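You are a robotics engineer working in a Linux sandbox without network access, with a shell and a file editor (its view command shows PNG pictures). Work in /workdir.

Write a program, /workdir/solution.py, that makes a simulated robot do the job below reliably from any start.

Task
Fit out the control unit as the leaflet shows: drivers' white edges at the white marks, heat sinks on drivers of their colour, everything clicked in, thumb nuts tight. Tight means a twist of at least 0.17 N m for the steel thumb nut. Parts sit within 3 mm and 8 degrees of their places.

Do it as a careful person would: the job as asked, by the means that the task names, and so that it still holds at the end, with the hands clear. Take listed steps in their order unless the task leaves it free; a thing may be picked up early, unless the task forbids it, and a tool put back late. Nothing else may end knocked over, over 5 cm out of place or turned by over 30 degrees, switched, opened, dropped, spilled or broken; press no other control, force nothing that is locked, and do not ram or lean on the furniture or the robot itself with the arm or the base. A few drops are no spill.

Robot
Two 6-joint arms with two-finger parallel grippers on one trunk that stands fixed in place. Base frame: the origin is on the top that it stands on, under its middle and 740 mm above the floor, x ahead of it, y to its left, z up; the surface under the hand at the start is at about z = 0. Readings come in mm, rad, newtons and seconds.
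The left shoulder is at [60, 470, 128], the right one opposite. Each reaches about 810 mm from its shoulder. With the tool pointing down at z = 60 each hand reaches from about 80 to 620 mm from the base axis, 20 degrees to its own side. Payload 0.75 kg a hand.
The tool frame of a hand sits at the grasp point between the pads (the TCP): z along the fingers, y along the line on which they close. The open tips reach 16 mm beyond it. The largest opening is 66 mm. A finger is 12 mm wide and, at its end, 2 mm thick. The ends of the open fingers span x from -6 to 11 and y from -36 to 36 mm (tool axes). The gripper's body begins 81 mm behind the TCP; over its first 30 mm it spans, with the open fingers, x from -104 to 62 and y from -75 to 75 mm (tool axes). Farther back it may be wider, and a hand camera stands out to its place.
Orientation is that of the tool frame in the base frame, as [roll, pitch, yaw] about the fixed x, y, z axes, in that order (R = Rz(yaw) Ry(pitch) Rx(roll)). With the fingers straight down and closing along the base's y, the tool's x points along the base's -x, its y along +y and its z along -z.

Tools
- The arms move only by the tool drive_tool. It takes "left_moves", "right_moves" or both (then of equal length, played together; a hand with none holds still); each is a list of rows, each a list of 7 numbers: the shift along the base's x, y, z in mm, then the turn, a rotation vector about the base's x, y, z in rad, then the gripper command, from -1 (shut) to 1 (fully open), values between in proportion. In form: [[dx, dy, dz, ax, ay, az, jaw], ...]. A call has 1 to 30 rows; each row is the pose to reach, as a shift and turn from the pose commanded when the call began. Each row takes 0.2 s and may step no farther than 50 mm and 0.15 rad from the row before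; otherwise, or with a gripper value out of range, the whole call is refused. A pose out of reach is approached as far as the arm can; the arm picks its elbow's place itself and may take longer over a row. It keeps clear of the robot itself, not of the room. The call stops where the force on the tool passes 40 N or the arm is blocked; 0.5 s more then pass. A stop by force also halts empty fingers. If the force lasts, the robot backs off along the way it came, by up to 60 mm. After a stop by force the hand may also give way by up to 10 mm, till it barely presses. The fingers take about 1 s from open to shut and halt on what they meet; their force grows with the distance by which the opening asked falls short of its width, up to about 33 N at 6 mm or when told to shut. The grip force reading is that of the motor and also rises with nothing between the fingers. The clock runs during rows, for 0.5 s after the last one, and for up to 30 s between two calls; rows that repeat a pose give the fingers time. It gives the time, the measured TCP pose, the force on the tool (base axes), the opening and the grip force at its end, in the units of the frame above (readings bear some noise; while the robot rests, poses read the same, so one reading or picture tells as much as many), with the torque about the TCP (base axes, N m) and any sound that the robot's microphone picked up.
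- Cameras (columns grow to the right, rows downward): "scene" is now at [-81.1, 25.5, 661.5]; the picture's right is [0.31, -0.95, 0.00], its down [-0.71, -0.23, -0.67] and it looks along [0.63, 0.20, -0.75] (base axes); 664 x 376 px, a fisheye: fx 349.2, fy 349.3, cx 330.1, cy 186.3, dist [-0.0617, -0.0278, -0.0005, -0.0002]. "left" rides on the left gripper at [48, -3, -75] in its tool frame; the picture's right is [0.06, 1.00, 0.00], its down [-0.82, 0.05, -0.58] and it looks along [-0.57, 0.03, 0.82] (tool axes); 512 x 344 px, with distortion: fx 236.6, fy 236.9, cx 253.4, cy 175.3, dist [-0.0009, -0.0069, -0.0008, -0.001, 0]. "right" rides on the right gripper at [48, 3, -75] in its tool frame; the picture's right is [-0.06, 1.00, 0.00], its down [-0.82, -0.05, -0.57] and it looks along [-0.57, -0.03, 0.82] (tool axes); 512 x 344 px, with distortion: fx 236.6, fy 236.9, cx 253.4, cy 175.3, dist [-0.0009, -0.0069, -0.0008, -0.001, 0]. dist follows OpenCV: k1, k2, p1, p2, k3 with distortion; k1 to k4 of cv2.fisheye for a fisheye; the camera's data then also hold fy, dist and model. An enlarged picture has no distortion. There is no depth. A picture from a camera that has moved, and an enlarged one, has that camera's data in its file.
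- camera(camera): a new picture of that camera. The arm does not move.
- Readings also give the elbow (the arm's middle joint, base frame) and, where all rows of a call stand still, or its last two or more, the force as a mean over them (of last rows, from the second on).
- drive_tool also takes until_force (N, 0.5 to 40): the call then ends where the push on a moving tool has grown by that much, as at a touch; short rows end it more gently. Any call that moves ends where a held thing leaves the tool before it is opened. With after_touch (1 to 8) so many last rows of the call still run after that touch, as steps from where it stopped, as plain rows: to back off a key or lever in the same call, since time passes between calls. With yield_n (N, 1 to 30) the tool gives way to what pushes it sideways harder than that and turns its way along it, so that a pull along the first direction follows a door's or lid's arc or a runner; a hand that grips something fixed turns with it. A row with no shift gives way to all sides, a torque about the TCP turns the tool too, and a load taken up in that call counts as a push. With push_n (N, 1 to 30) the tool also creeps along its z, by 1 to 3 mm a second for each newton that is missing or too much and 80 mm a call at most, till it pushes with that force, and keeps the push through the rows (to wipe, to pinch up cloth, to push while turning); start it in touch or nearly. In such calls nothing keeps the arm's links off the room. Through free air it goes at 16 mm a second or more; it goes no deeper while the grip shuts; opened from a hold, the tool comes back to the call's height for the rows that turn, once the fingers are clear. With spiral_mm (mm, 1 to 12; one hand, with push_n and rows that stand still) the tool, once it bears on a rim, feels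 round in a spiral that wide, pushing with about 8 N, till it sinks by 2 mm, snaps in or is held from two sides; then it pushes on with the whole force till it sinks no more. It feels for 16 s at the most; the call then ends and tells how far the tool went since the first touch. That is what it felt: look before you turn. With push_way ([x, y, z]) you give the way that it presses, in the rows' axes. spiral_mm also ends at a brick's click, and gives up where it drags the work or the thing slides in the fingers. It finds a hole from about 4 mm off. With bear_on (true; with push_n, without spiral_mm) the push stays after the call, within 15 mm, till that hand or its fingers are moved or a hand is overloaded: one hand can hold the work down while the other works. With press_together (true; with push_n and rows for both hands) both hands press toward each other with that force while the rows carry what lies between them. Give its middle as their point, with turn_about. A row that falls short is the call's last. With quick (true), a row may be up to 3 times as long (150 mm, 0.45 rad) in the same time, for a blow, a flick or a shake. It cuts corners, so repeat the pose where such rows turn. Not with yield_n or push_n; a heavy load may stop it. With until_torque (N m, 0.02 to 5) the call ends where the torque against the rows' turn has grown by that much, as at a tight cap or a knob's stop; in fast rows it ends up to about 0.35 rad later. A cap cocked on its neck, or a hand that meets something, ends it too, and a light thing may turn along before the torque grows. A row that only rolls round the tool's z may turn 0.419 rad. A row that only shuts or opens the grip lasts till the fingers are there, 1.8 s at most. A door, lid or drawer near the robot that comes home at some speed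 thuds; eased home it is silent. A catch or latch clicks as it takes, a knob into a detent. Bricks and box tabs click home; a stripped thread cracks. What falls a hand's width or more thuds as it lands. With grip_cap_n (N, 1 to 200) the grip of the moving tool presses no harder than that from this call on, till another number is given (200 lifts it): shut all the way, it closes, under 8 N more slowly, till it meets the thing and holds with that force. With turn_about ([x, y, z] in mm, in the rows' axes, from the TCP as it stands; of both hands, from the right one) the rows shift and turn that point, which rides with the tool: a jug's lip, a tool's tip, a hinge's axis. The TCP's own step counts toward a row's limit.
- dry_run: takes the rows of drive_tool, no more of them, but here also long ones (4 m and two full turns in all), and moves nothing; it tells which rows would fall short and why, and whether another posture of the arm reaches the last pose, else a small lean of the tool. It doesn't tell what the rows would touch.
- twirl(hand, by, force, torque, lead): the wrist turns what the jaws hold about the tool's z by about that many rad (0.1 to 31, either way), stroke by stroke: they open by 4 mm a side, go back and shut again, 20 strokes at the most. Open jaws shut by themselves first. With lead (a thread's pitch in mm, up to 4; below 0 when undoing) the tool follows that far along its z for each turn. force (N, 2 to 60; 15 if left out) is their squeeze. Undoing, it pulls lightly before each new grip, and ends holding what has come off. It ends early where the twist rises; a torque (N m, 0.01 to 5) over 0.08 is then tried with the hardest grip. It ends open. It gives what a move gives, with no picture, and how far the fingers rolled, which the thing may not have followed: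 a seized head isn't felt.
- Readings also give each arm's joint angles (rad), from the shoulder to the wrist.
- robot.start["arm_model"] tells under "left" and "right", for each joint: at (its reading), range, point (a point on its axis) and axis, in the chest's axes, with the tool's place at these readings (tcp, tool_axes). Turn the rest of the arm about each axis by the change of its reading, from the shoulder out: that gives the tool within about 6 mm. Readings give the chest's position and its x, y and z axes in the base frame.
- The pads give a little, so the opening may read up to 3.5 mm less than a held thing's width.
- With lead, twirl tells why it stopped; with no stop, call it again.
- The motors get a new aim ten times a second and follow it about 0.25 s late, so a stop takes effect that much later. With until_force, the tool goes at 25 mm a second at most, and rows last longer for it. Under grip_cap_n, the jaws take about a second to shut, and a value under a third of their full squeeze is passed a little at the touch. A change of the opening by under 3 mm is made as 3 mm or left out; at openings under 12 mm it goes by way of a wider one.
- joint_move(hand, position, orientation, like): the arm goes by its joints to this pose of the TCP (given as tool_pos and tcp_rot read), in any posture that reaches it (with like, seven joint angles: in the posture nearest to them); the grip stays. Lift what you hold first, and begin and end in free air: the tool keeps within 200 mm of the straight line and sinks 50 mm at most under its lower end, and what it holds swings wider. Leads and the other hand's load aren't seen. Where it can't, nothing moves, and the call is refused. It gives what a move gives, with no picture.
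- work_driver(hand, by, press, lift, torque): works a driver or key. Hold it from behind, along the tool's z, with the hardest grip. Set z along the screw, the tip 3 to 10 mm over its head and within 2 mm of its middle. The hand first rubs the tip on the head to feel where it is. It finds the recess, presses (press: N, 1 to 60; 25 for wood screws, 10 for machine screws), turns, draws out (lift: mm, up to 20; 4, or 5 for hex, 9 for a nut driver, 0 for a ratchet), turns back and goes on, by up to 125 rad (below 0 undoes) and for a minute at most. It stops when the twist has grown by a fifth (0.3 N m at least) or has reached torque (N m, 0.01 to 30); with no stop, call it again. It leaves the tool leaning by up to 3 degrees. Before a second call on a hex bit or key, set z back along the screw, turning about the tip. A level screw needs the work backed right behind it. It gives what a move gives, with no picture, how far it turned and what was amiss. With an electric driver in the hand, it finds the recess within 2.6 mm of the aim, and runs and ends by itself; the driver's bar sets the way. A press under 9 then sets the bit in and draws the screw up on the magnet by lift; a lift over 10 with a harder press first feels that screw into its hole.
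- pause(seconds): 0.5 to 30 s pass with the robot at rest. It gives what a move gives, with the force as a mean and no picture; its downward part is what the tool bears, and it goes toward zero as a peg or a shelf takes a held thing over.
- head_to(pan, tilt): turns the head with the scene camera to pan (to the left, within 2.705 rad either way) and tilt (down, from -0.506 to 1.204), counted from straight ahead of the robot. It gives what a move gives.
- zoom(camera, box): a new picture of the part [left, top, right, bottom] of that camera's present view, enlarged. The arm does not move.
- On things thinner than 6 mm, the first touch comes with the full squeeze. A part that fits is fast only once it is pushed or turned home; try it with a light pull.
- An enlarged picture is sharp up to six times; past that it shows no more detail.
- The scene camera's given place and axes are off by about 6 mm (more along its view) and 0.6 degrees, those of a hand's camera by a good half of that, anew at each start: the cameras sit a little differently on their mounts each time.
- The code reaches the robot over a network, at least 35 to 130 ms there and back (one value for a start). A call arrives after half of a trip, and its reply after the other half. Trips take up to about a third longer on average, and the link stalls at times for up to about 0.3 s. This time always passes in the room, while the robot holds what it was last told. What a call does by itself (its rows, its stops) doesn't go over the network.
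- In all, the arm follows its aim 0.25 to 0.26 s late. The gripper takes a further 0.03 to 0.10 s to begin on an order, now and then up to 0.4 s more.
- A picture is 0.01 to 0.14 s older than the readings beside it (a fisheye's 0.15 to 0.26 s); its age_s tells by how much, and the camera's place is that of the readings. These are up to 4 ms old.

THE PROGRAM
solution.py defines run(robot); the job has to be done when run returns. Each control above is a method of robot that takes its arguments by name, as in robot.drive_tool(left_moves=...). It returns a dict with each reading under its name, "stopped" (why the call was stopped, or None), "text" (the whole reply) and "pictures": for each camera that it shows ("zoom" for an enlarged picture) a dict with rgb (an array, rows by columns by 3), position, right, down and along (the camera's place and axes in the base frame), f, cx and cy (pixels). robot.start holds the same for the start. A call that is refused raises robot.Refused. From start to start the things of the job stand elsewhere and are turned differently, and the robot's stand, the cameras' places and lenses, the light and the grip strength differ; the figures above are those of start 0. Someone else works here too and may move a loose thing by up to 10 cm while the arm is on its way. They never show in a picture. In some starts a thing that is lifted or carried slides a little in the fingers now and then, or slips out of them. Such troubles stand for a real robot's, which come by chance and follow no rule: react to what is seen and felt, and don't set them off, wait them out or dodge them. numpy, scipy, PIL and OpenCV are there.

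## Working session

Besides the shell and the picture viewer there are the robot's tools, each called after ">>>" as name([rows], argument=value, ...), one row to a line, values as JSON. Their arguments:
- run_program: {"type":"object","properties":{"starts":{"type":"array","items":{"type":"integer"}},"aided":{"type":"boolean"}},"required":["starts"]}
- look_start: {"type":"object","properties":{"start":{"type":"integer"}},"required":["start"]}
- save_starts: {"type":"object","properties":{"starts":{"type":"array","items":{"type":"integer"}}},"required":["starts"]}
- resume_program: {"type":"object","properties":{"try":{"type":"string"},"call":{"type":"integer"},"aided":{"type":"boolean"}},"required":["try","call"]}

Start 0 reads:
t: 0.0
left_tool_pos: [369.4, 353.5, 293.9]
left_tcp_rot: [3.137, -0.011, 3.14]
left_force: [-0.3, 0.4, -0.6]
left_ft_torque: [-0.08, -0.05, 0.0]
left_gripper_width: 66.0
left_gripper_force: 0.1
left_joint angles: [0.361, -0.068, 0.0, 1.429, -0.002, 1.791, 0.36]
left_elbow: [97.0, 456.2, 431.0]
right_tool_pos: [396.0, -470.2, 204.8]
right_tcp_rot: [-3.139, -0.009, -3.14]
right_force: [0.6, -0.1, -0.2]
right_ft_torque: [0.0, -0.01, 0.03]
right_gripper_width: 66.0
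right_gripper_force: 0.1
right_joint angles: [0.0, -0.068, 0.0, 1.728, -0.003, 1.492, -0.002]
right_elbow: [99.2, -470.1, 431.1]
chest position: [0.1, 0.0, 128.1]
chest axes: [[1.0, 0.0, 0.0], [0.0, 1.0, 0.0], [0.0, 0.0, 1.0]]
head pan, tilt: [0.312, 0.843]
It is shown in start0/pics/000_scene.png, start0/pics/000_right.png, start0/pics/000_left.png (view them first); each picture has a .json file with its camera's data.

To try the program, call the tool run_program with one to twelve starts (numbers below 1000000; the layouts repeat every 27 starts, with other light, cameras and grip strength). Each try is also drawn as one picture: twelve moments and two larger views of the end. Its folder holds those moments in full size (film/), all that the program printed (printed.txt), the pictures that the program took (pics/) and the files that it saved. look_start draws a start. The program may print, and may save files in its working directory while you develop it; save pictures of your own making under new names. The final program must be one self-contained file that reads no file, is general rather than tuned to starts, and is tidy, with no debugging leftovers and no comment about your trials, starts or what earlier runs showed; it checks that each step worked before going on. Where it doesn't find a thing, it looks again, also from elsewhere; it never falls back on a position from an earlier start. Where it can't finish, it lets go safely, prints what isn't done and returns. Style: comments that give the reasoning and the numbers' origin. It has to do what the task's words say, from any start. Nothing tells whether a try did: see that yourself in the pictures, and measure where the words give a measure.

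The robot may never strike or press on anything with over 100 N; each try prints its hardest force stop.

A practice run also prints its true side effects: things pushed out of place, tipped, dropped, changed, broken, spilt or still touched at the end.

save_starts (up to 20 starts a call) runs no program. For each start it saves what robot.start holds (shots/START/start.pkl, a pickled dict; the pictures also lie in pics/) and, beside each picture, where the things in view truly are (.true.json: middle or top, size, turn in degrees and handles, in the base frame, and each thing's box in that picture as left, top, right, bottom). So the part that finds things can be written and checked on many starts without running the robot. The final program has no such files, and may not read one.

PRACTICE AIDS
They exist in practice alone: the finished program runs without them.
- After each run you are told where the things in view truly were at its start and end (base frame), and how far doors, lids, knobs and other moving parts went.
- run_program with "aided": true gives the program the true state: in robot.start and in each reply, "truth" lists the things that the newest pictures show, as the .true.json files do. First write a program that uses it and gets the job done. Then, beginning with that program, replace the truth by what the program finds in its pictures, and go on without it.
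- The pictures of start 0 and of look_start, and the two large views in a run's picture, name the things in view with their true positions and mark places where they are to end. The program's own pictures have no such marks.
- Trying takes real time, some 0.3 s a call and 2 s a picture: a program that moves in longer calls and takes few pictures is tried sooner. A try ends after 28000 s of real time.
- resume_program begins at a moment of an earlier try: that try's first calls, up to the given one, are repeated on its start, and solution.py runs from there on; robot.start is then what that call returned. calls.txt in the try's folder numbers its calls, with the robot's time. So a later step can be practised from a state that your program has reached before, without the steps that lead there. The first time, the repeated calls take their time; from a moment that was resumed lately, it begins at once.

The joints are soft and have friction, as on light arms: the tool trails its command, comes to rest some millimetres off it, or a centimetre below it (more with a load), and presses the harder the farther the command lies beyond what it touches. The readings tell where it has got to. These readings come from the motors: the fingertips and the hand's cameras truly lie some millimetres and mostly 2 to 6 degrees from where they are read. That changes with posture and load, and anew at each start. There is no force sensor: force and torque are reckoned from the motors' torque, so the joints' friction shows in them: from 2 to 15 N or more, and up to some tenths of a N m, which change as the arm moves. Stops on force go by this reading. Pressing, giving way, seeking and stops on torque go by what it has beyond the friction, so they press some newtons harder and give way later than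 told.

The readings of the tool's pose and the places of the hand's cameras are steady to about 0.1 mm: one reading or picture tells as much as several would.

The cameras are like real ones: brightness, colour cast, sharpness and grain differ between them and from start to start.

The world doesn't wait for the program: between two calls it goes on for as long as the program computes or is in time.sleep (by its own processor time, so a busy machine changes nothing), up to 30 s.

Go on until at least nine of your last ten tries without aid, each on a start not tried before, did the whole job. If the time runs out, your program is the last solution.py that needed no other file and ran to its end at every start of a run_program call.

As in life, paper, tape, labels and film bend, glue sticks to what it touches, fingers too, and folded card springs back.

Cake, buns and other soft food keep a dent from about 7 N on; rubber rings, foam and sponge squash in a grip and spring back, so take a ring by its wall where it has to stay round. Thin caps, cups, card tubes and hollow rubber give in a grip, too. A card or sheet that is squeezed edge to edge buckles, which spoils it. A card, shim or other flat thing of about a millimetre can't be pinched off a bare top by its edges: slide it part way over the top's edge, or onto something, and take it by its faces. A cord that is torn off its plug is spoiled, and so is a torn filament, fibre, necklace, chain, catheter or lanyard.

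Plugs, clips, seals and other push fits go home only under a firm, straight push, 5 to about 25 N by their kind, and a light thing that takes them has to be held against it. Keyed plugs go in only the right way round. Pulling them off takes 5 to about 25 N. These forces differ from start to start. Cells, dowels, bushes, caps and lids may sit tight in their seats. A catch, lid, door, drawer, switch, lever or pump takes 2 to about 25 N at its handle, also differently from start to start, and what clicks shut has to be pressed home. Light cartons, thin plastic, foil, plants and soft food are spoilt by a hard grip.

```bash
cd /workdir; ls -laR . | head -50; cat start0/pics/*.json; nproc; free -g; python3 -c "import cv2, scipy, numpy; print(cv2.__version__, scipy.__version__, numpy.__version__)"
```

```text
.:
total 16
drwxr-xr-x  4 agent agent 4096 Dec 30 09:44 .
drwxr-xr-x 22 root  root  4096 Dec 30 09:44 ..
drwxr-xr-x  2 agent agent 4096 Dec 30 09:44 pics
drwxr-xr-x  3 agent agent 4096 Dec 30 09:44 start0

./pics:
total 8
drwxr-xr-x 2 agent agent 4096 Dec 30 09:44 .
drwxr-xr-x 4 agent agent 4096 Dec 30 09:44 ..

./start0:
total 12
drwxr-xr-x 3 agent agent 4096 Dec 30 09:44 .
drwxr-xr-x 4 agent agent 4096 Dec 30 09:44 ..
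drwxr-xr-x 2 agent agent 4096 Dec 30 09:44 pics

./start0/pics:
total 872
drwxr-xr-x 2 agent agent   4096 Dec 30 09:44 .
drwxr-xr-x 3 agent agent   4096 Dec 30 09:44 ..
-rw-r--r-- 1 agent agent    273 Jan  1  1970 000_left.json
-rw-r--r-- 1 agent agent 212581 Jan  1  1970 000_left.png
-rw-r--r-- 1 agent agent    276 Jan  1  1970 000_right.json
-rw-r--r-- 1 agent agent 251063 Jan  1  1970 000_right.png
-rw-r--r-- 1 agent agent    273 Jan  1  1970 000_scene.json
-rw-r--r-- 1 agent agent 404381 Jan  1  1970 000_scene.png
{"position": [322.2, 350.3, 367.3], "right": [-0.058, 0.9983, 0.0051], "down": [0.8229, 0.0449, 0.5665], "along": [0.5654, 0.0371, -0.824], "f": 236.6, "cx": 253.4, "cy": 175.3, "fy": 236.9, "dist": [-0.0009, -0.0069, -0.0008, -0.001, 0], "model": "radial", "age_s": 0.026}{"position": [348.9, -468.7, 280.8], "right": [0.0582, 0.9983, -0.0041], "down": [0.8225, -0.0456, 0.567], "along": [0.5658, -0.0363, -0.8237], "f": 236.6, "cx": 253.4, "cy": 175.3, "fy": 236.9, "dist": [-0.0009, -0.0069, -0.0008, -0.001, 0], "model": "radial", "age_s": 0.05}{"position": [-81.1, 25.5, 661.5], "right": [0.3073, -0.9516, 0.0], "down": [-0.7105, -0.2295, -0.6653], "along": [0.6331, 0.2045, -0.7466], "f": 349.2, "cx": 330.1, "cy": 186.3, "fy": 349.3, "dist": [-0.0617, -0.0278, -0.0005, -0.0002], "model": "fisheye", "age_s": 0.203}2
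               total        used        free      shared  buff/cache   available
Mem:               3           0           3           0           0           3
Swap:              0           0           0
4.12.0 1.16.1 2.3.5
```

View /workdir/start0/pics/000_scene.png

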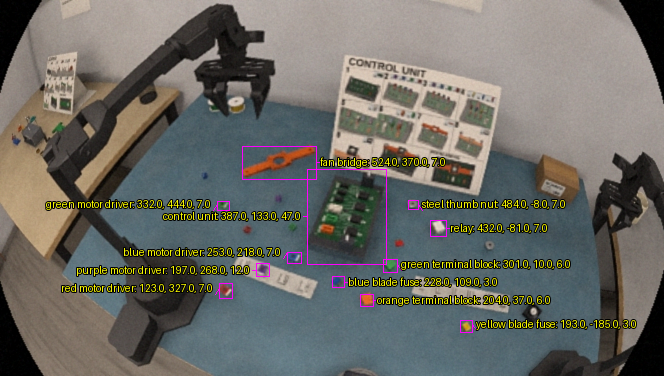

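View /workdir/start0/pics/000_right.png

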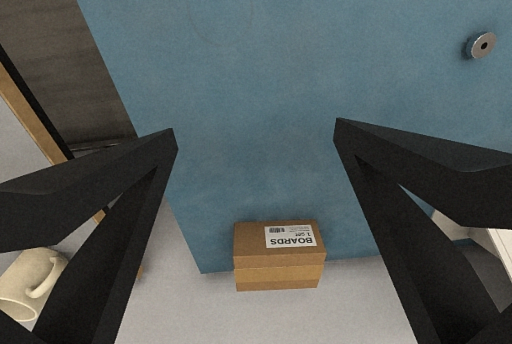

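View /workdir/start0/pics/000_left.png

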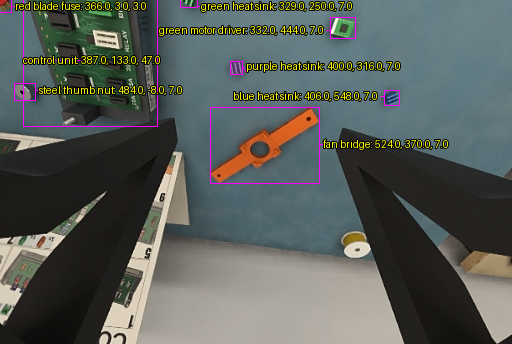

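>>> save_starts(starts=[0,1,2,3,4,5,6,7,8,9,10,11,12,13,14,15,16,17,18,19])

```text
shots/0: start.pkl, pics/000_scene.true.json, pics/000_right.true.json, pics/000_left.true.json
shots/1: start.pkl, pics/000_scene.true.json, pics/000_right.true.json, pics/000_left.true.json
shots/2: start.pkl, pics/000_scene.true.json, pics/000_right.true.json, pics/000_left.true.json
shots/3: start.pkl, pics/000_scene.true.json, pics/000_right.true.json, pics/000_left.true.json
shots/4: start.pkl, pics/000_scene.true.json, pics/000_right.true.json, pics/000_left.true.json
shots/5: start.pkl, pics/000_scene.true.json, pics/000_right.true.json, pics/000_left.true.json
shots/6: start.pkl, pics/000_scene.true.json, pics/000_right.true.json, pics/000_left.true.json
shots/7: start.pkl, pics/000_scene.true.json, pics/000_right.true.json, pics/000_left.true.json
shots/8: start.pkl, pics/000_scene.true.json, pics/000_right.true.json, pics/000_left.true.json
shots/9: start.pkl, pics/000_scene.true.json, pics/000_right.true.json, pics/000_left.true.json
shots/10: start.pkl, pics/000_scene.true.json, pics/000_right.true.json, pics/000_left.true.json
shots/11: start.pkl, pics/000_scene.true.json, pics/000_right.true.json, pics/000_left.true.json
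shots/12: start.pkl, pics/000_scene.true.json, pics/000_right.true.json, pics/000_left.true.json
shots/13: start.pkl, pics/000_scene.true.json, pics/000_right.true.json, pics/000_left.true.json
shots/14: start.pkl, pics/000_scene.true.json, pics/000_right.true.json, pics/000_left.true.json
shots/15: start.pkl, pics/000_scene.true.json, pics/000_right.true.json, pics/000_left.true.json
shots/16: start.pkl, pics/000_scene.true.json, pics/000_right.true.json, pics/000_left.true.json
shots/17: start.pkl, pics/000_scene.true.json, pics/000_right.true.json, pics/000_left.true.json
shots/18: start.pkl, pics/000_scene.true.json, pics/000_right.true.json, pics/000_left.true.json
shots/19: start.pkl, pics/000_scene.true.json, pics/000_right.true.json, pics/000_left.true.json
```

```bash
cd /workdir; ls -R shots | head -40; cat shots/0/pics/*scene.true.json
```

```text
shots:
0
1
10
11
12
13
14
15
16
17
18
19
2
3
4
5
6
7
8
9

shots/0:
pics
start.pkl

shots/0/pics:
000_left.json
000_left.png
000_left.true.json
000_right.json
000_right.png
000_right.true.json
000_scene.json
000_scene.png
000_scene.true.json

shots/1:
pics
start.pkl
{"time_s": 0.0, "things": [{"name": "control unit", "centre": [387.0, 133.0, 47.0], "size": [210.0, 130.0, 94.0], "yaw": -180.0, "tilt": 0, "foot_top_z": [0.0, 94.0], "box": [307, 169, 386, 264]}, {"name": "fan bridge", "centre": [524.0, 370.0, 7.0], "size": [212.0, 50.0, 13.0], "yaw": 135.0, "tilt": 0, "foot_top_z": [0.0, 13.0], "box": [242, 146, 316, 179]}, {"name": "red motor driver", "centre": [123.0, 327.0, 7.0], "size": [18.0, 25.0, 13.0], "yaw": -14.0, "tilt": 0, "foot_top_z": [0.0, 13.0], "box": [219, 283, 232, 298]}, {"name": "green motor driver", "centre": [332.0, 444.0, 7.0], "size": [18.0, 25.0, 13.0], "yaw": -4.0, "tilt": 0, "foot_top_z": [0.0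, 13.0], "box": [217, 201, 229, 210]}, {"name": "blue motor driver", "centre": [253.0, 218.0, 7.0], "size": [18.0, 25.0, 13.0], "yaw": -4.0, "tilt": 0, "foot_top_z": [0.0, 13.0], "box": [287, 252, 301, 263]}, {"name": "purple motor driver", "centre": [197.0, 268.0, 12.0], "size": [18.0, 25.0, 13.0], "yaw": -91.0, "tilt": 0, "foot_top_z": [5.0, 19.0], "box": [256, 263, 269, 276]}, {"name": "green heat sink", "centre": [329.0, 250.0, 7.0], "size": [14.0, 14.0, 13.0], "yaw": -21.0, "tilt": 0, "foot_top_z": [0.0, 13.0]}, {"name": "blue heat sink", "centre": [406.0, 548.0, 7.0], "size": [14.0, 14.0, 13.0], "yaw": 127.0, "tilt": 0, "foot_top_z": [0.0, 13.0]}, {"name": "purple heat sink", "centre": [400.0, 316.0, 7.0], "size": [14.0, 14.0, 13.0], "yaw": 18.0, "tilt": 0, "foot_top_z": [0.0, 13.0]}, {"name": "red blade fuse", "centre": [366.0, 3.0, 3.0], "size": [5.0, 19.0, 19.0], "yaw": 27.0, "tilt": 90, "foot_top_z": [0.0, 5.0]}, {"name": "blue blade fuse", "centre": [228.0, 109.0, 3.0], "size": [5.0, 19.0, 19.0], "yaw": -115.0, "tilt": 90, "foot_top_z": [0.0, 5.0], "box": [332, 276, 344, 287]}, {"name": "yellow blade fuse", "centre": [193.0, -185.0, 3.0], "size": [5.0, 19.0, 19.0], "yaw": 131.0, "tilt": 90, "foot_top_z": [0.0, 5.0], "box": [460, 320, 472, 332]}, {"name": "relay", "centre": [432.0, -81.0, 7.0], "size": [14.0, 28.0, 30.0], "yaw": 127.0, "tilt": 90, "foot_top_z": [0.0, 14.0], "box": [430, 220, 446, 236]}, {"name": "green terminal block", "centre": [301.0, 10.0, 6.0], "size": [12.0, 22.0, 23.0], "yaw": -36.0, "tilt": 90, "foot_top_z": [0.0, 12.0], "box": [383, 259, 397, 272]}, {"name": "orange terminal block", "centre": [204.0, 37.0, 6.0], "size": [12.0, 22.0, 23.0], "yaw": -145.0, "tilt": 90, "foot_top_z": [0.0, 12.0], "box": [360, 294, 373, 306]}, {"name": "steel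 thumb nut", "centre": [484.0, -8.0, 7.0], "size": [24.0, 24.0, 13.0], "yaw": 156.0, "tilt": 0, "foot_top_z": [0.0, 13.0], "box": [408, 200, 418, 209]}]}
```

```bash
cd /workdir; cat > show_truth.py <<'E'
import json,sys,glob
for s in sys.argv[1:]:
    th={}
    for c in ['scene','left','right']:
        d=json.load(open(f'shots/{s}/pics/000_{c}.true.json'))
        for t in d['things']: th[t['name']]=t
    print('== start',s)
    for n,t in sorted(th.items()):
        print('  ',n,t['centre'],t['size'],t['yaw'],t['tilt'],t['foot_top_z'],{k:v for k,v in t.items() if k not in('name','centre','size','yaw','tilt','foot_top_z','box')})
E
python3 show_truth.py 0 1 2 3 4; python3 -c "
import pickle
d=pickle.load(open('shots/0/start.pkl','rb'))
for k,v in d.items():
    if k!='pictures': print(k,v)
    else:
        for c,p in v.items(): print(c,{a:(b if a!='rgb' else b.shape) for a,b in p.items()})
"
```

```text
== start 0
   blue blade fuse [228.0, 109.0, 3.0] [5.0, 19.0, 19.0] -115.0 90 [0.0, 5.0] {}
   blue heat sink [406.0, 548.0, 7.0] [14.0, 14.0, 13.0] 127.0 0 [0.0, 13.0] {}
   blue motor driver [253.0, 218.0, 7.0] [18.0, 25.0, 13.0] -4.0 0 [0.0, 13.0] {}
   control unit [387.0, 133.0, 47.0] [210.0, 130.0, 94.0] -180.0 0 [0.0, 94.0] {}
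   fan bridge [524.0, 370.0, 7.0] [212.0, 50.0, 13.0] 135.0 0 [0.0, 13.0] {}
   green heat sink [329.0, 250.0, 7.0] [14.0, 14.0, 13.0] -21.0 0 [0.0, 13.0] {}
   green motor driver [332.0, 444.0, 7.0] [18.0, 25.0, 13.0] -4.0 0 [0.0, 13.0] {}
   green terminal block [301.0, 10.0, 6.0] [12.0, 22.0, 23.0] -36.0 90 [0.0, 12.0] {}
   orange terminal block [204.0, 37.0, 6.0] [12.0, 22.0, 23.0] -145.0 90 [0.0, 12.0] {}
   purple heat sink [400.0, 316.0, 7.0] [14.0, 14.0, 13.0] 18.0 0 [0.0, 13.0] {}
   purple motor driver [197.0, 268.0, 12.0] [18.0, 25.0, 13.0] -91.0 0 [5.0, 19.0] {}
   red blade fuse [366.0, 3.0, 3.0] [5.0, 19.0, 19.0] 27.0 90 [0.0, 5.0] {}
   red motor driver [123.0, 327.0, 7.0] [18.0, 25.0, 13.0] -14.0 0 [0.0, 13.0] {}
   relay [432.0, -81.0, 7.0] [14.0, 28.0, 30.0] 127.0 90 [0.0, 14.0] {}
   steel thumb nut [484.0, -8.0, 7.0] [24.0, 24.0, 13.0] 156.0 0 [0.0, 13.0] {}
   yellow blade fuse [193.0, -185.0, 3.0] [5.0, 19.0, 19.0] 131.0 90 [0.0, 5.0] {}
== start 1
   blue blade fuse [340.0, -93.0, 3.0] [5.0, 19.0, 19.0] -143.0 90 [0.0, 5.0] {}
   blue heat sink [221.0, 452.0, 7.0] [14.0, 14.0, 13.0] 165.0 0 [0.0, 13.0] {}
   blue motor driver [147.0, 182.0, 7.0] [18.0, 25.0, 13.0] -118.0 0 [0.0, 13.0] {}
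   control unit [314.0, 46.0, 47.0] [210.0, 130.0, 94.0] -174.0 0 [0.0, 94.0] {}
   fan bridge [384.0, 280.0, 7.0] [212.0, 50.0, 13.0] -92.0 0 [0.0, 13.0] {}
   green heat sink [240.0, 157.0, 7.0] [14.0, 14.0, 13.0] -134.0 0 [0.0, 13.0] {}
   green motor driver [180.0, 460.0, 7.0] [18.0, 25.0, 13.0] 167.0 0 [0.0, 13.0] {}
   green terminal block [127.0, -354.0, 6.0] [12.0, 22.0, 23.0] -167.0 90 [0.0, 12.0] {}
   orange terminal block [152.0, -196.0, 6.0] [12.0, 22.0, 23.0] 56.0 90 [0.0, 12.0] {}
   purple heat sink [308.0, 150.0, 7.0] [14.0, 14.0, 13.0] -20.0 0 [0.0, 13.0] {}
   purple motor driver [97.0, 348.0, 7.0] [18.0, 25.0, 13.0] 133.0 0 [0.0, 13.0] {}
   red blade fuse [366.0, -286.0, 3.0] [5.0, 19.0, 19.0] 149.0 90 [0.0, 5.0] {}
   red heat sink [297.0, 353.0, 7.0] [14.0, 14.0, 13.0] 80.0 0 [0.0, 13.0] {}
   red motor driver [166.0, 261.0, 7.0] [18.0, 25.0, 13.0] -22.0 0 [0.0, 13.0] {}
   relay [217.0, -302.0, 15.0] [14.0, 28.0, 30.0] -95.0 57 [0.0, 30.0] {}
   yellow blade fuse [186.0, -63.0, 3.0] [5.0, 19.0, 19.0] -167.0 90 [0.0, 5.0] {}
== start 2
   blue motor driver [131.0, 299.0, 7.0] [18.0, 25.0, 13.0] -99.0 0 [0.0, 13.0] {}
   control unit [371.0, 148.0, 47.0] [210.0, 130.0, 94.0] -14.0 0 [0.0, 94.0] {}
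   driver rack [260.0, 392.0, 6.0] [190.0, 44.0, 11.0] -81.0 0 [0.0, 11.0] {}
   fan bridge [567.0, 499.0, 7.0] [212.0, 50.0, 13.0] 53.0 0 [0.0, 13.0] {}
   green motor driver [182.0, 536.0, 7.0] [18.0, 25.0, 13.0] 114.0 0 [0.0, 13.0] {}
   green terminal block [338.0, -137.0, 6.0] [12.0, 22.0, 23.0] 61.0 90 [0.0, 12.0] {}
   orange terminal block [422.0, -36.0, 6.0] [12.0, 22.0, 23.0] 44.0 90 [0.0, 12.0] {}
   purple heat sink [410.0, 406.0, 7.0] [14.0, 14.0, 13.0] 2.0 0 [0.0, 13.0] {}
   purple motor driver [277.0, 460.0, 9.0] [18.0, 25.0, 13.0] 99.0 14 [-1.0, 18.0] {}
   red blade fuse [143.0, 70.0, 3.0] [5.0, 19.0, 19.0] 94.0 90 [0.0, 5.0] {}
   red heat sink [455.0, 365.0, 7.0] [14.0, 14.0, 13.0] 64.0 0 [0.0, 13.0] {}
   red motor driver [64.0, 341.0, 7.0] [18.0, 25.0, 13.0] 102.0 0 [0.0, 13.0] {}
   relay [171.0, -15.0, 7.0] [14.0, 28.0, 30.0] -102.0 90 [0.0, 14.0] {}
   square fan [123.0, -225.0, 8.0] [40.0, 40.0, 15.0] -71.0 0 [0.0, 15.0] {}
   steel thumb nut [484.0, -243.0, 7.0] [24.0, 24.0, 13.0] -21.0 0 [0.0, 13.0] {}
== start 3
   blue blade fuse [189.0, -247.0, 3.0] [5.0, 19.0, 19.0] 137.0 90 [0.0, 5.0] {}
   blue heat sink [452.0, 341.0, 7.0] [14.0, 14.0, 13.0] -117.0 0 [0.0, 13.0] {}
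   blue motor driver [263.0, 308.0, 9.0] [18.0, 25.0, 13.0] 164.0 23 [-1.0, 18.0] {}
   control unit [419.0, 78.0, 47.0] [210.0, 130.0, 94.0] 86.0 0 [0.0, 94.0] {}
   fan bridge [196.0, 92.0, 7.0] [212.0, 50.0, 13.0] -61.0 0 [0.0, 13.0] {}
   green heat sink [295.0, 205.0, 7.0] [14.0, 14.0, 13.0] -88.0 0 [0.0, 13.0] {}
   green motor driver [313.0, 525.0, 7.0] [18.0, 25.0, 13.0] -36.0 0 [0.0, 13.0] {}
   green terminal block [115.0, -80.0, 6.0] [12.0, 22.0, 23.0] -128.0 90 [0.0, 12.0] {}
   orange terminal block [241.0, -154.0, 6.0] [12.0, 22.0, 23.0] -179.0 92 [0.0, 13.0] {}
   purple heat sink [314.0, 269.0, 7.0] [14.0, 14.0, 13.0] -92.0 0 [0.0, 13.0] {}
   purple motor driver [213.0, 394.0, 12.0] [18.0, 25.0, 13.0] -74.0 0 [5.0, 19.0] {}
   red blade fuse [191.0, -113.0, 3.0] [5.0, 19.0, 19.0] 172.0 90 [0.0, 5.0] {}
   red heat sink [410.0, 286.0, 7.0] [14.0, 14.0, 13.0] 162.0 0 [0.0, 13.0] {}
   red motor driver [197.0, 335.0, 8.0] [18.0, 25.0, 13.0] 112.0 11 [-1.0, 17.0] {}
   relay [345.0, -141.0, 7.0] [14.0, 28.0, 30.0] 171.0 90 [0.0, 14.0] {}
   yellow blade fuse [399.0, -137.0, 3.0] [5.0, 19.0, 19.0] 37.0 90 [0.0, 5.0] {}
== start 4
   blue blade fuse [308.0, -359.0, 3.0] [5.0, 19.0, 19.0] 66.0 90 [0.0, 5.0] {}
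   blue heat sink [286.0, 411.0, 7.0] [14.0, 14.0, 13.0] -99.0 0 [0.0, 13.0] {}
   blue motor driver [224.0, 102.0, 7.0] [18.0, 25.0, 13.0] -70.0 0 [0.0, 13.0] {}
   control unit [359.0, 49.0, 47.0] [210.0, 130.0, 94.0] -89.0 0 [0.0, 94.0] {}
   fan bridge [442.0, 309.0, 7.0] [212.0, 50.0, 13.0] 73.0 0 [0.0, 13.0] {}
   green heat sink [459.0, 82.0, 7.0] [14.0, 14.0, 13.0] -143.0 0 [0.0, 13.0] {}
   green motor driver [71.0, 272.0, 7.0] [18.0, 25.0, 13.0] 160.0 0 [0.0, 13.0] {}
   green terminal block [269.0, -215.0, 6.0] [12.0, 22.0, 23.0] 166.0 90 [0.0, 12.0] {}
   orange terminal block [415.0, -106.0, 6.0] [12.0, 22.0, 23.0] -107.0 90 [0.0, 12.0] {}
   purple heat sink [321.0, 271.0, 7.0] [14.0, 14.0, 13.0] 148.0 0 [0.0, 13.0] {}
   purple motor driver [166.0, 344.0, 7.0] [18.0, 25.0, 13.0] 41.0 0 [0.0, 13.0] {}
   red blade fuse [150.0, -112.0, 4.0] [5.0, 19.0, 19.0] -3.0 87 [0.0, 9.0] {}
   red heat sink [348.0, 349.0, 7.0] [14.0, 14.0, 13.0] 18.0 0 [0.0, 13.0] {}
   red motor driver [239.0, 243.0, 11.0] [18.0, 25.0, 13.0] 54.0 6 [3.0, 19.0] {}
   relay [208.0, -304.0, 7.0] [14.0, 28.0, 30.0] -161.0 90 [0.0, 14.0] {}
   yellow blade fuse [384.0, -271.0, 3.0] [5.0, 19.0, 19.0] -109.0 90 [0.0, 5.0] {}
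stopped None
text t: 0.0
left_tool_pos: [369.4, 353.5, 293.9]
left_tcp_rot: [3.137, -0.011, 3.14]
left_force: [-0.3, 0.4, -0.6]
left_ft_torque: [-0.08, -0.05, 0.0]
left_gripper_width: 66.0
left_gripper_force: 0.1
left_joint angles: [0.361, -0.068, 0.0, 1.429, -0.002, 1.791, 0.36]
left_elbow: [97.0, 456.2, 431.0]
right_tool_pos: [396.0, -470.2, 204.8]
right_tcp_rot: [-3.139, -0.009, -3.14]
right_force: [0.6, -0.1, -0.2]
right_ft_torque: [0.0, -0.01, 0.03]
right_gripper_width: 66.0
right_gripper_force: 0.1
right_joint angles: [0.0, -0.068, 0.0, 1.728, -0.003, 1.492, -0.002]
right_elbow: [99.2, -470.1, 431.1]
chest position: [0.1, 0.0, 128.1]
chest axes: [[1.0, 0.0, 0.0], [0.0, 1.0, 0.0], [0.0, 0.0, 1.0]]
head pan, tilt: [0.312, 0.843]
t 0.0
left_tool_pos [369.4, 353.5, 293.9]
left_tcp_rot [3.137, -0.011, 3.14]
left_force [-0.3, 0.4, -0.6]
left_ft_torque [-0.08, -0.05, 0.0]
left_gripper_width 66.0
left_gripper_force 0.1
left_joint angles [0.361, -0.068, 0.0, 1.429, -0.002, 1.791, 0.36]
left_elbow [97.0, 456.2, 431.0]
right_tool_pos [396.0, -470.2, 204.8]
right_tcp_rot [-3.139, -0.009, -3.14]
right_force [0.6, -0.1, -0.2]
right_ft_torque [0.0, -0.01, 0.03]
right_gripper_width 66.0
right_gripper_force 0.1
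right_joint angles [0.0, -0.068, 0.0, 1.728, -0.003, 1.492, -0.002]
right_elbow [99.2, -470.1, 431.1]
chest position [0.1, 0.0, 128.1]
chest axes [[1.0, 0.0, 0.0], [0.0, 1.0, 0.0], [0.0, 0.0, 1.0]]
head pan, tilt [0.312, 0.843]
scene {'position': array([-81.1,  25.5, 661.5]), 'right': array([ 0.3073, -0.9516,  0.    ]), 'down': array([-0.7105, -0.2295, -0.6653]), 'along': array([ 0.6331,  0.2045, -0.7466]), 'f': 349.2, 'cx': 330.1, 'cy': 186.3, 'fy': 349.3, 'dist': array([-0.0617, -0.0278, -0.0005, -0.0002]), 'model': 'fisheye', 'age_s': 0.203, 'rgb': (376, 664, 3)}
right {'position': array([ 348.9, -468.7,  280.8]), 'right': array([ 0.0582,  0.9983, -0.0041]), 'down': array([ 0.8225, -0.0456,  0.567 ]), 'along': array([ 0.5658, -0.0363, -0.8237]), 'f': 236.6, 'cx': 253.4, 'cy': 175.3, 'fy': 236.9, 'dist': array([-0.0009, -0.0069, -0.0008, -0.001 ,  0.    ]), 'model': 'radial', 'age_s': 0.05, 'rgb': (344, 512, 3)}
left {'position': array([322.2, 350.3, 367.3]), 'right': array([-0.058 ,  0.9983,  0.0051]), 'down': array([0.8229, 0.0449, 0.5665]), 'along': array([ 0.5654,  0.0371, -0.824 ]), 'f': 236.6, 'cx': 253.4, 'cy': 175.3, 'fy': 236.9, 'dist': array([-0.0009, -0.0069, -0.0008, -0.001 ,  0.    ]), 'model': 'radial', 'age_s': 0.026, 'rgb': (344, 512, 3)}
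arm_model {'left': {'at': [0.36076, -0.0672, 0.0, 1.42942, -0.00105, 1.79106, 0.35884], 'range': [[-3.05433, 3.05433], [-1.81514, 1.22173], [0.0, 0.0], [0.03491, 3.10669], [-3.05433, 3.05433], [-1.8326, 2.19911], [-3.05433, 3.05433]], 'point': [[60.0, 470.0, -48.0], [60.0, 470.0, 0.0], [60.0, 470.0, 0.0], [96.7, 456.1, 303.4], [279.8, 387.1, 344.8], [371.3, 352.5, 365.5], [370.2, 353.0, 260.8]], 'axis': [[0.0, 0.0, -1.0], [0.353, 0.9356, 0.0], [0.0, 0.0, 0.0], [0.353, 0.9356, 0.0], [-0.9153, 0.3454, -0.2072], [0.3529, 0.9357, 0.0009], [0.0105, -0.005, 0.9999]], 'slides': [False, False, False, False, False, False, False], 'tcp': [369.3, 353.5, 165.8], 'tool_axes': [[-1.0, 0.001, 0.0097], [0.001, 1.0, 0.0049], [-0.0097, 0.005, -0.9999]]}, 'right': {'at': [0.00052, -0.06824, 0.0, 1.72805, -0.00314, 1.49173, -0.00244], 'range': [[-3.05433, 3.05433], [-1.81514, 1.22173], [0.0, 0.0], [0.03491, 3.10669], [-3.05433, 3.05433], [-1.8326, 2.19911], [-3.05433, 3.05433]], 'point': [[60.0, -470.0, -48.0], [60.0, -470.0, 0.0], [60.0, -470.0, 0.0], [98.9, -470.0, 303.4], [298.2, -469.9, 285.6], [397.8, -469.8, 276.8], [396.7, -470.1, 172.0]], 'axis': [[0.0, 0.0, 1.0], [-0.0005, 1.0, 0.0], [0.0, 0.0, 0.0], [-0.0005, 1.0, 0.0], [0.996, 0.0005, -0.0888], [-0.0008, 1.0, -0.0031], [-0.0098, -0.0031, -0.9999]], 'slides': [False, False, False, False, False, False, False], 'tcp': [395.9, -470.4, 77.0], 'tool_axes': [[-1.0, -0.0024, 0.009], [-0.0024, 1.0, -0.0031], [-0.009, -0.0031, -1.0]]}}
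```

```bash
cd /workdir; python3 -c "
import cv2,numpy as np
ims=[cv2.imread(f'shots/{s}/pics/000_scene.png') for s in range(1,10)]
print([i.shape for i in ims])
cv2.imwrite('m.png',np.vstack([np.hstack(ims[i*3:i*3+3]) for i in range(3)]))"
```

```text
[(376, 664, 3), (376, 664, 3), (376, 664, 3), (376, 664, 3), (376, 664, 3), (376, 664, 3), (376, 664, 3), (376, 664, 3), (376, 664, 3)]
```

View /workdir/m.png

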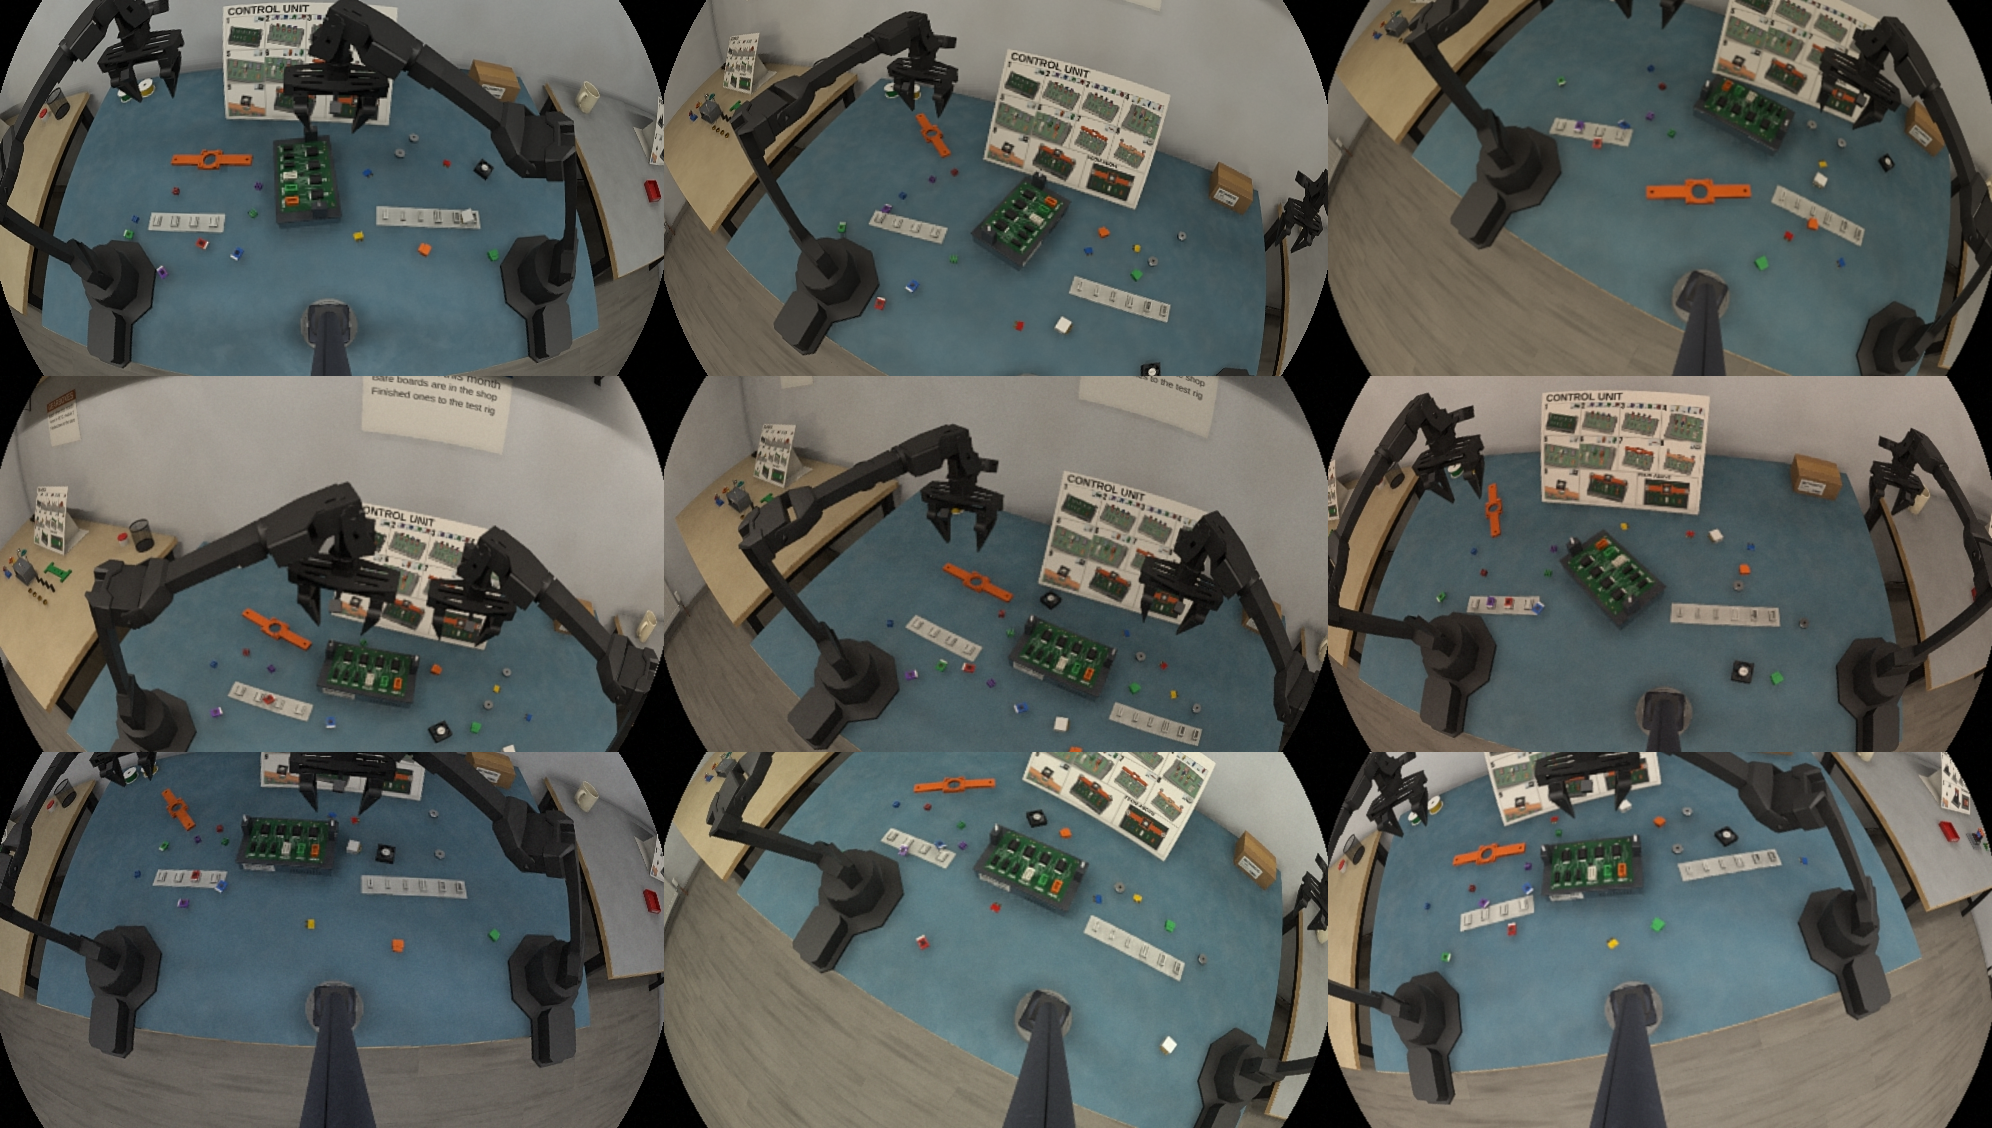

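```bash
cd /workdir; cat > solution.py <<'E'
import numpy as np, cv2
def save(n,p): cv2.imwrite(n+'.png',p['rgb'][:,:,::-1])
def run(robot):
    boxes={'leaf':[325,45,510,205],'l1':[335,55,425,125],'l2':[410,62,505,140],'l3':[330,95,420,165],'l4':[405,110,500,180],'l5':[325,130,415,195],'l6':[400,135,495,200],'unit':[295,160,400,270],'parts':[380,180,560,340],'partsl':[190,160,340,310]}
    for n,b in boxes.items():
        r=robot.zoom(camera='scene',box=b)
        save(n,r['pictures']['zoom'])
        print(n,{k:(v if k!='rgb' else v.shape) for k,v in r['pictures']['zoom'].items()}, r.keys())
    print(r['text'])
E
```

```text
(no output)
```

>>> run_program(starts=[0], aided=true)

```text
start 0: the program ran to its end; ended at 2 s after 10 calls; force stops 0; side effects: none; picture: runs/002_start0/film.png
truly, at the start (base frame, mm): control unit middle [387.0, 133.0, 47.0], turned -180.0 degrees; fan bridge middle [524.0, 370.0, 7.0], turned 135.0 degrees; red motor driver middle [123.0, 327.0, 7.0], turned -14.0 degrees; green motor driver middle [332.0, 444.0, 7.0], turned -4.0 degrees; blue motor driver middle [253.0, 218.0, 7.0], turned -4.0 degrees; purple motor driver middle [197.0, 268.0, 12.0], turned -91.0 degrees; green heat sink middle [329.0, 250.0, 7.0], turned -21.0 degrees; blue heat sink middle [406.0, 548.0, 7.0], turned 127.0 degrees; purple heat sink middle [400.0, 316.0, 7.0], turned 18.0 degrees; red blade fuse middle [366.0, 3.0, 3.0], turned 27.0 degrees; blue blade fuse middle [228.0, 109.0, 3.0], turned -115.0 degrees; yellow blade fuse middle [193.0, -185.0, 3.0], turned 131.0 degrees; relay middle [432.0, -81.0, 7.0], turned 127.0 degrees; green terminal block middle [301.0, 10.0, 6.0], turned -36.0 degrees; orange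 terminal block middle [204.0, 37.0, 6.0], turned -145.0 degrees; steel thumb nut middle [484.0, -8.0, 7.0], turned 156.0 degrees
truly, at the end (base frame, mm): control unit middle [387.0, 133.0, 47.0], turned -180.0 degrees; fan bridge middle [524.0, 370.0, 7.0], turned 135.0 degrees; red motor driver middle [123.0, 327.0, 7.0], turned -14.0 degrees; green motor driver middle [332.0, 444.0, 7.0], turned -4.0 degrees; blue motor driver middle [253.0, 218.0, 7.0], turned -4.0 degrees; purple motor driver middle [197.0, 268.0, 12.0], turned -91.0 degrees; red heat sink middle [286.0, 350.0, 7.0], turned -97.0 degrees; green heat sink middle [329.0, 250.0, 7.0], turned -21.0 degrees; blue heat sink middle [406.0, 548.0, 7.0], turned 127.0 degrees; purple heat sink middle [400.0, 316.0, 7.0], turned 18.0 degrees; red blade fuse middle [366.0, 3.0, 3.0], turned 27.0 degrees; blue blade fuse middle [228.0, 109.0, 3.0], turned -115.0 degrees; yellow blade fuse middle [193.0, -185.0, 3.0], turned 131.0 degrees; relay middle [432.0, -81.0, 7.0], turned 127.0 degrees; green terminal block middle [301.0, 10.0, 6.0], turned -36.0 degrees; orange terminal block middle [204.0, 37.0, 6.0], turned -145.0 degrees
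y([ 0.3073, -0.9516,  0.    ]), 'down': array([-0.7105, -0.2295, -0.6653]), 'along': array([ 0.6331,  0.2045, -0.7466]), 'f': 2436.4, 'cx': 1.0, 'cy': 743.3, 'age_s': 0.202, 'rgb': (664, 664, 3)} dict_keys(['stopped', 'text', '6.98 times; it has an f, cx and cy of its own', 'truth', 'pictures'])
l4 {'position': array([-81.1,  25.5, 661.5]), 'right': array([ 0.3073, -0.9516,  0.    ]), 'down': array([-0.7105, -0.2295, -0.6653]), 'along': array([ 0.6331,  0.2045, -0.7466]), 'f': 1987.0, 'cx': -434.2, 'cy': 596.4, 'age_s': 0.195, 'rgb': (664, 664, 3)} dict_keys(['stopped', 'text', '5.69 times; it has an f, cx and cy of its own', 'truth', 'pictures'])
l5 {'position': array([-81.1,  25.5, 661.5]), 'right': array([ 0.3073, -0.9516,  0.    ]), 'down': array([-0.7105, -0.2295, -0.6653]), 'along': array([ 0.6331,  0.2045, -0.7466]), 'f': 2477.0, 'cx': 38.6, 'cy': 506.7, 'age_s': 0.185, 'rgb': (664, 664, 3)} dict_keys(['stopped', 'text', '7.09 times; it has an f, cx and cy of its own', 'truth', 'pictures'])
l6 {'position': array([-81.1,  25.5, 661.5]), 'right': array([ 0.3073, -0.9516,  0.    ]), 'down': array([-0.7105, -0.2295, -0.6653]), 'along': array([ 0.6331,  0.2045, -0.7466]), 'f': 2061.3, 'cx': -420.1, 'cy': 455.7, 'age_s': 0.198, 'rgb': (664, 664, 3)} dict_keys(['stopped', 'text', '5.90 times; it has an f, cx and cy of its own', 'truth', 'pictures'])
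unit {'position': array([-81.1,  25.5, 661.5]), 'right': array([ 0.3073, -0.9516,  0.    ]), 'down': array([-0.7105, -0.2295, -0.6653]), 'along': array([ 0.6331,  0.2045, -0.7466]), 'f': 2035.9, 'cx': 225.0, 'cy': 156.3, 'age_s': 0.191, 'rgb': (664, 664, 3)} dict_keys(['stopped', 'text', '5.83 times; it has an f, cx and cy of its own', 'truth', 'pictures'])
parts {'position': array([-81.1,  25.5, 661.5]), 'right': array([ 0.3073, -0.9516,  0.    ]), 'down': array([-0.7105, -0.2295, -0.6653]), 'along': array([ 0.6331,  0.2045, -0.7466]), 'f': 846.9, 'cx': -122.0, 'cy': 78.8, 'age_s': 0.184, 'rgb': (664, 664, 3)} dict_keys(['stopped', 'text', '2.43 times; it has an f, cx and cy of its own', 'truth', 'pictures'])
partsl {'position': array([-81.1,  25.5, 661.5]), 'right': array([ 0.3073, -0.9516,  0.    ]), 'down': array([-0.7105, -0.2295, -0.6653]), 'along': array([ 0.6331,  0.2045, -0.7466]), 'f': 1366.0, 'cx': 623.0, 'cy': 112.2, 'age_s': 0.177, 'rgb': (664, 664, 3)} dict_keys(['stopped', 'text', '3.91 times; it has an f, cx and cy of its own', 'truth', 'pictures'])
3.91 times; it has an f, cx and cy of its own
```

```bash
cd /workdir; ls -R runs/002_start0; cat runs/002_start0/calls.txt
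```

```text
runs/002_start0:
calls.txt
film
film.png
l1.png
l2.png
l3.png
l4.png
l5.png
l6.png
leaf.png
parts.png
partsl.png
pics
printed.txt
solution.py
unit.png

runs/002_start0/film:
00_0s.png
01_0s.png
02_0s.png
03_0s.png
04_0s.png
05_0s.png
06_2s.png
07_2s.png
08_2s.png
09_2s.png
10_2s.png
11_2s.png

runs/002_start0/pics:
000_left.json
000_left.png
000_right.json
000_right.png
000_scene.json
000_scene.png
001_zoom.json
001_zoom.png
002_zoom.json
002_zoom.png
003_zoom.json
003_zoom.png
004_zoom.json
004_zoom.png
005_zoom.json
005_zoom.png
006_zoom.json
006_zoom.png
007_zoom.json
007_zoom.png
008_zoom.json
008_zoom.png
009_zoom.json
009_zoom.png
010_zoom.json
010_zoom.png
1 0.1 s zoom
2 0.2 s zoom
3 0.4 s zoom
4 0.6 s zoom
5 0.8 s zoom
6 0.9 s zoom
7 1.1 s zoom
8 1.3 s zoom
9 1.4 s zoom
10 1.7 s zoom
```

View /workdir/runs/002_start0/leaf.png

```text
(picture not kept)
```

View /workdir/runs/002_start0/unit.png

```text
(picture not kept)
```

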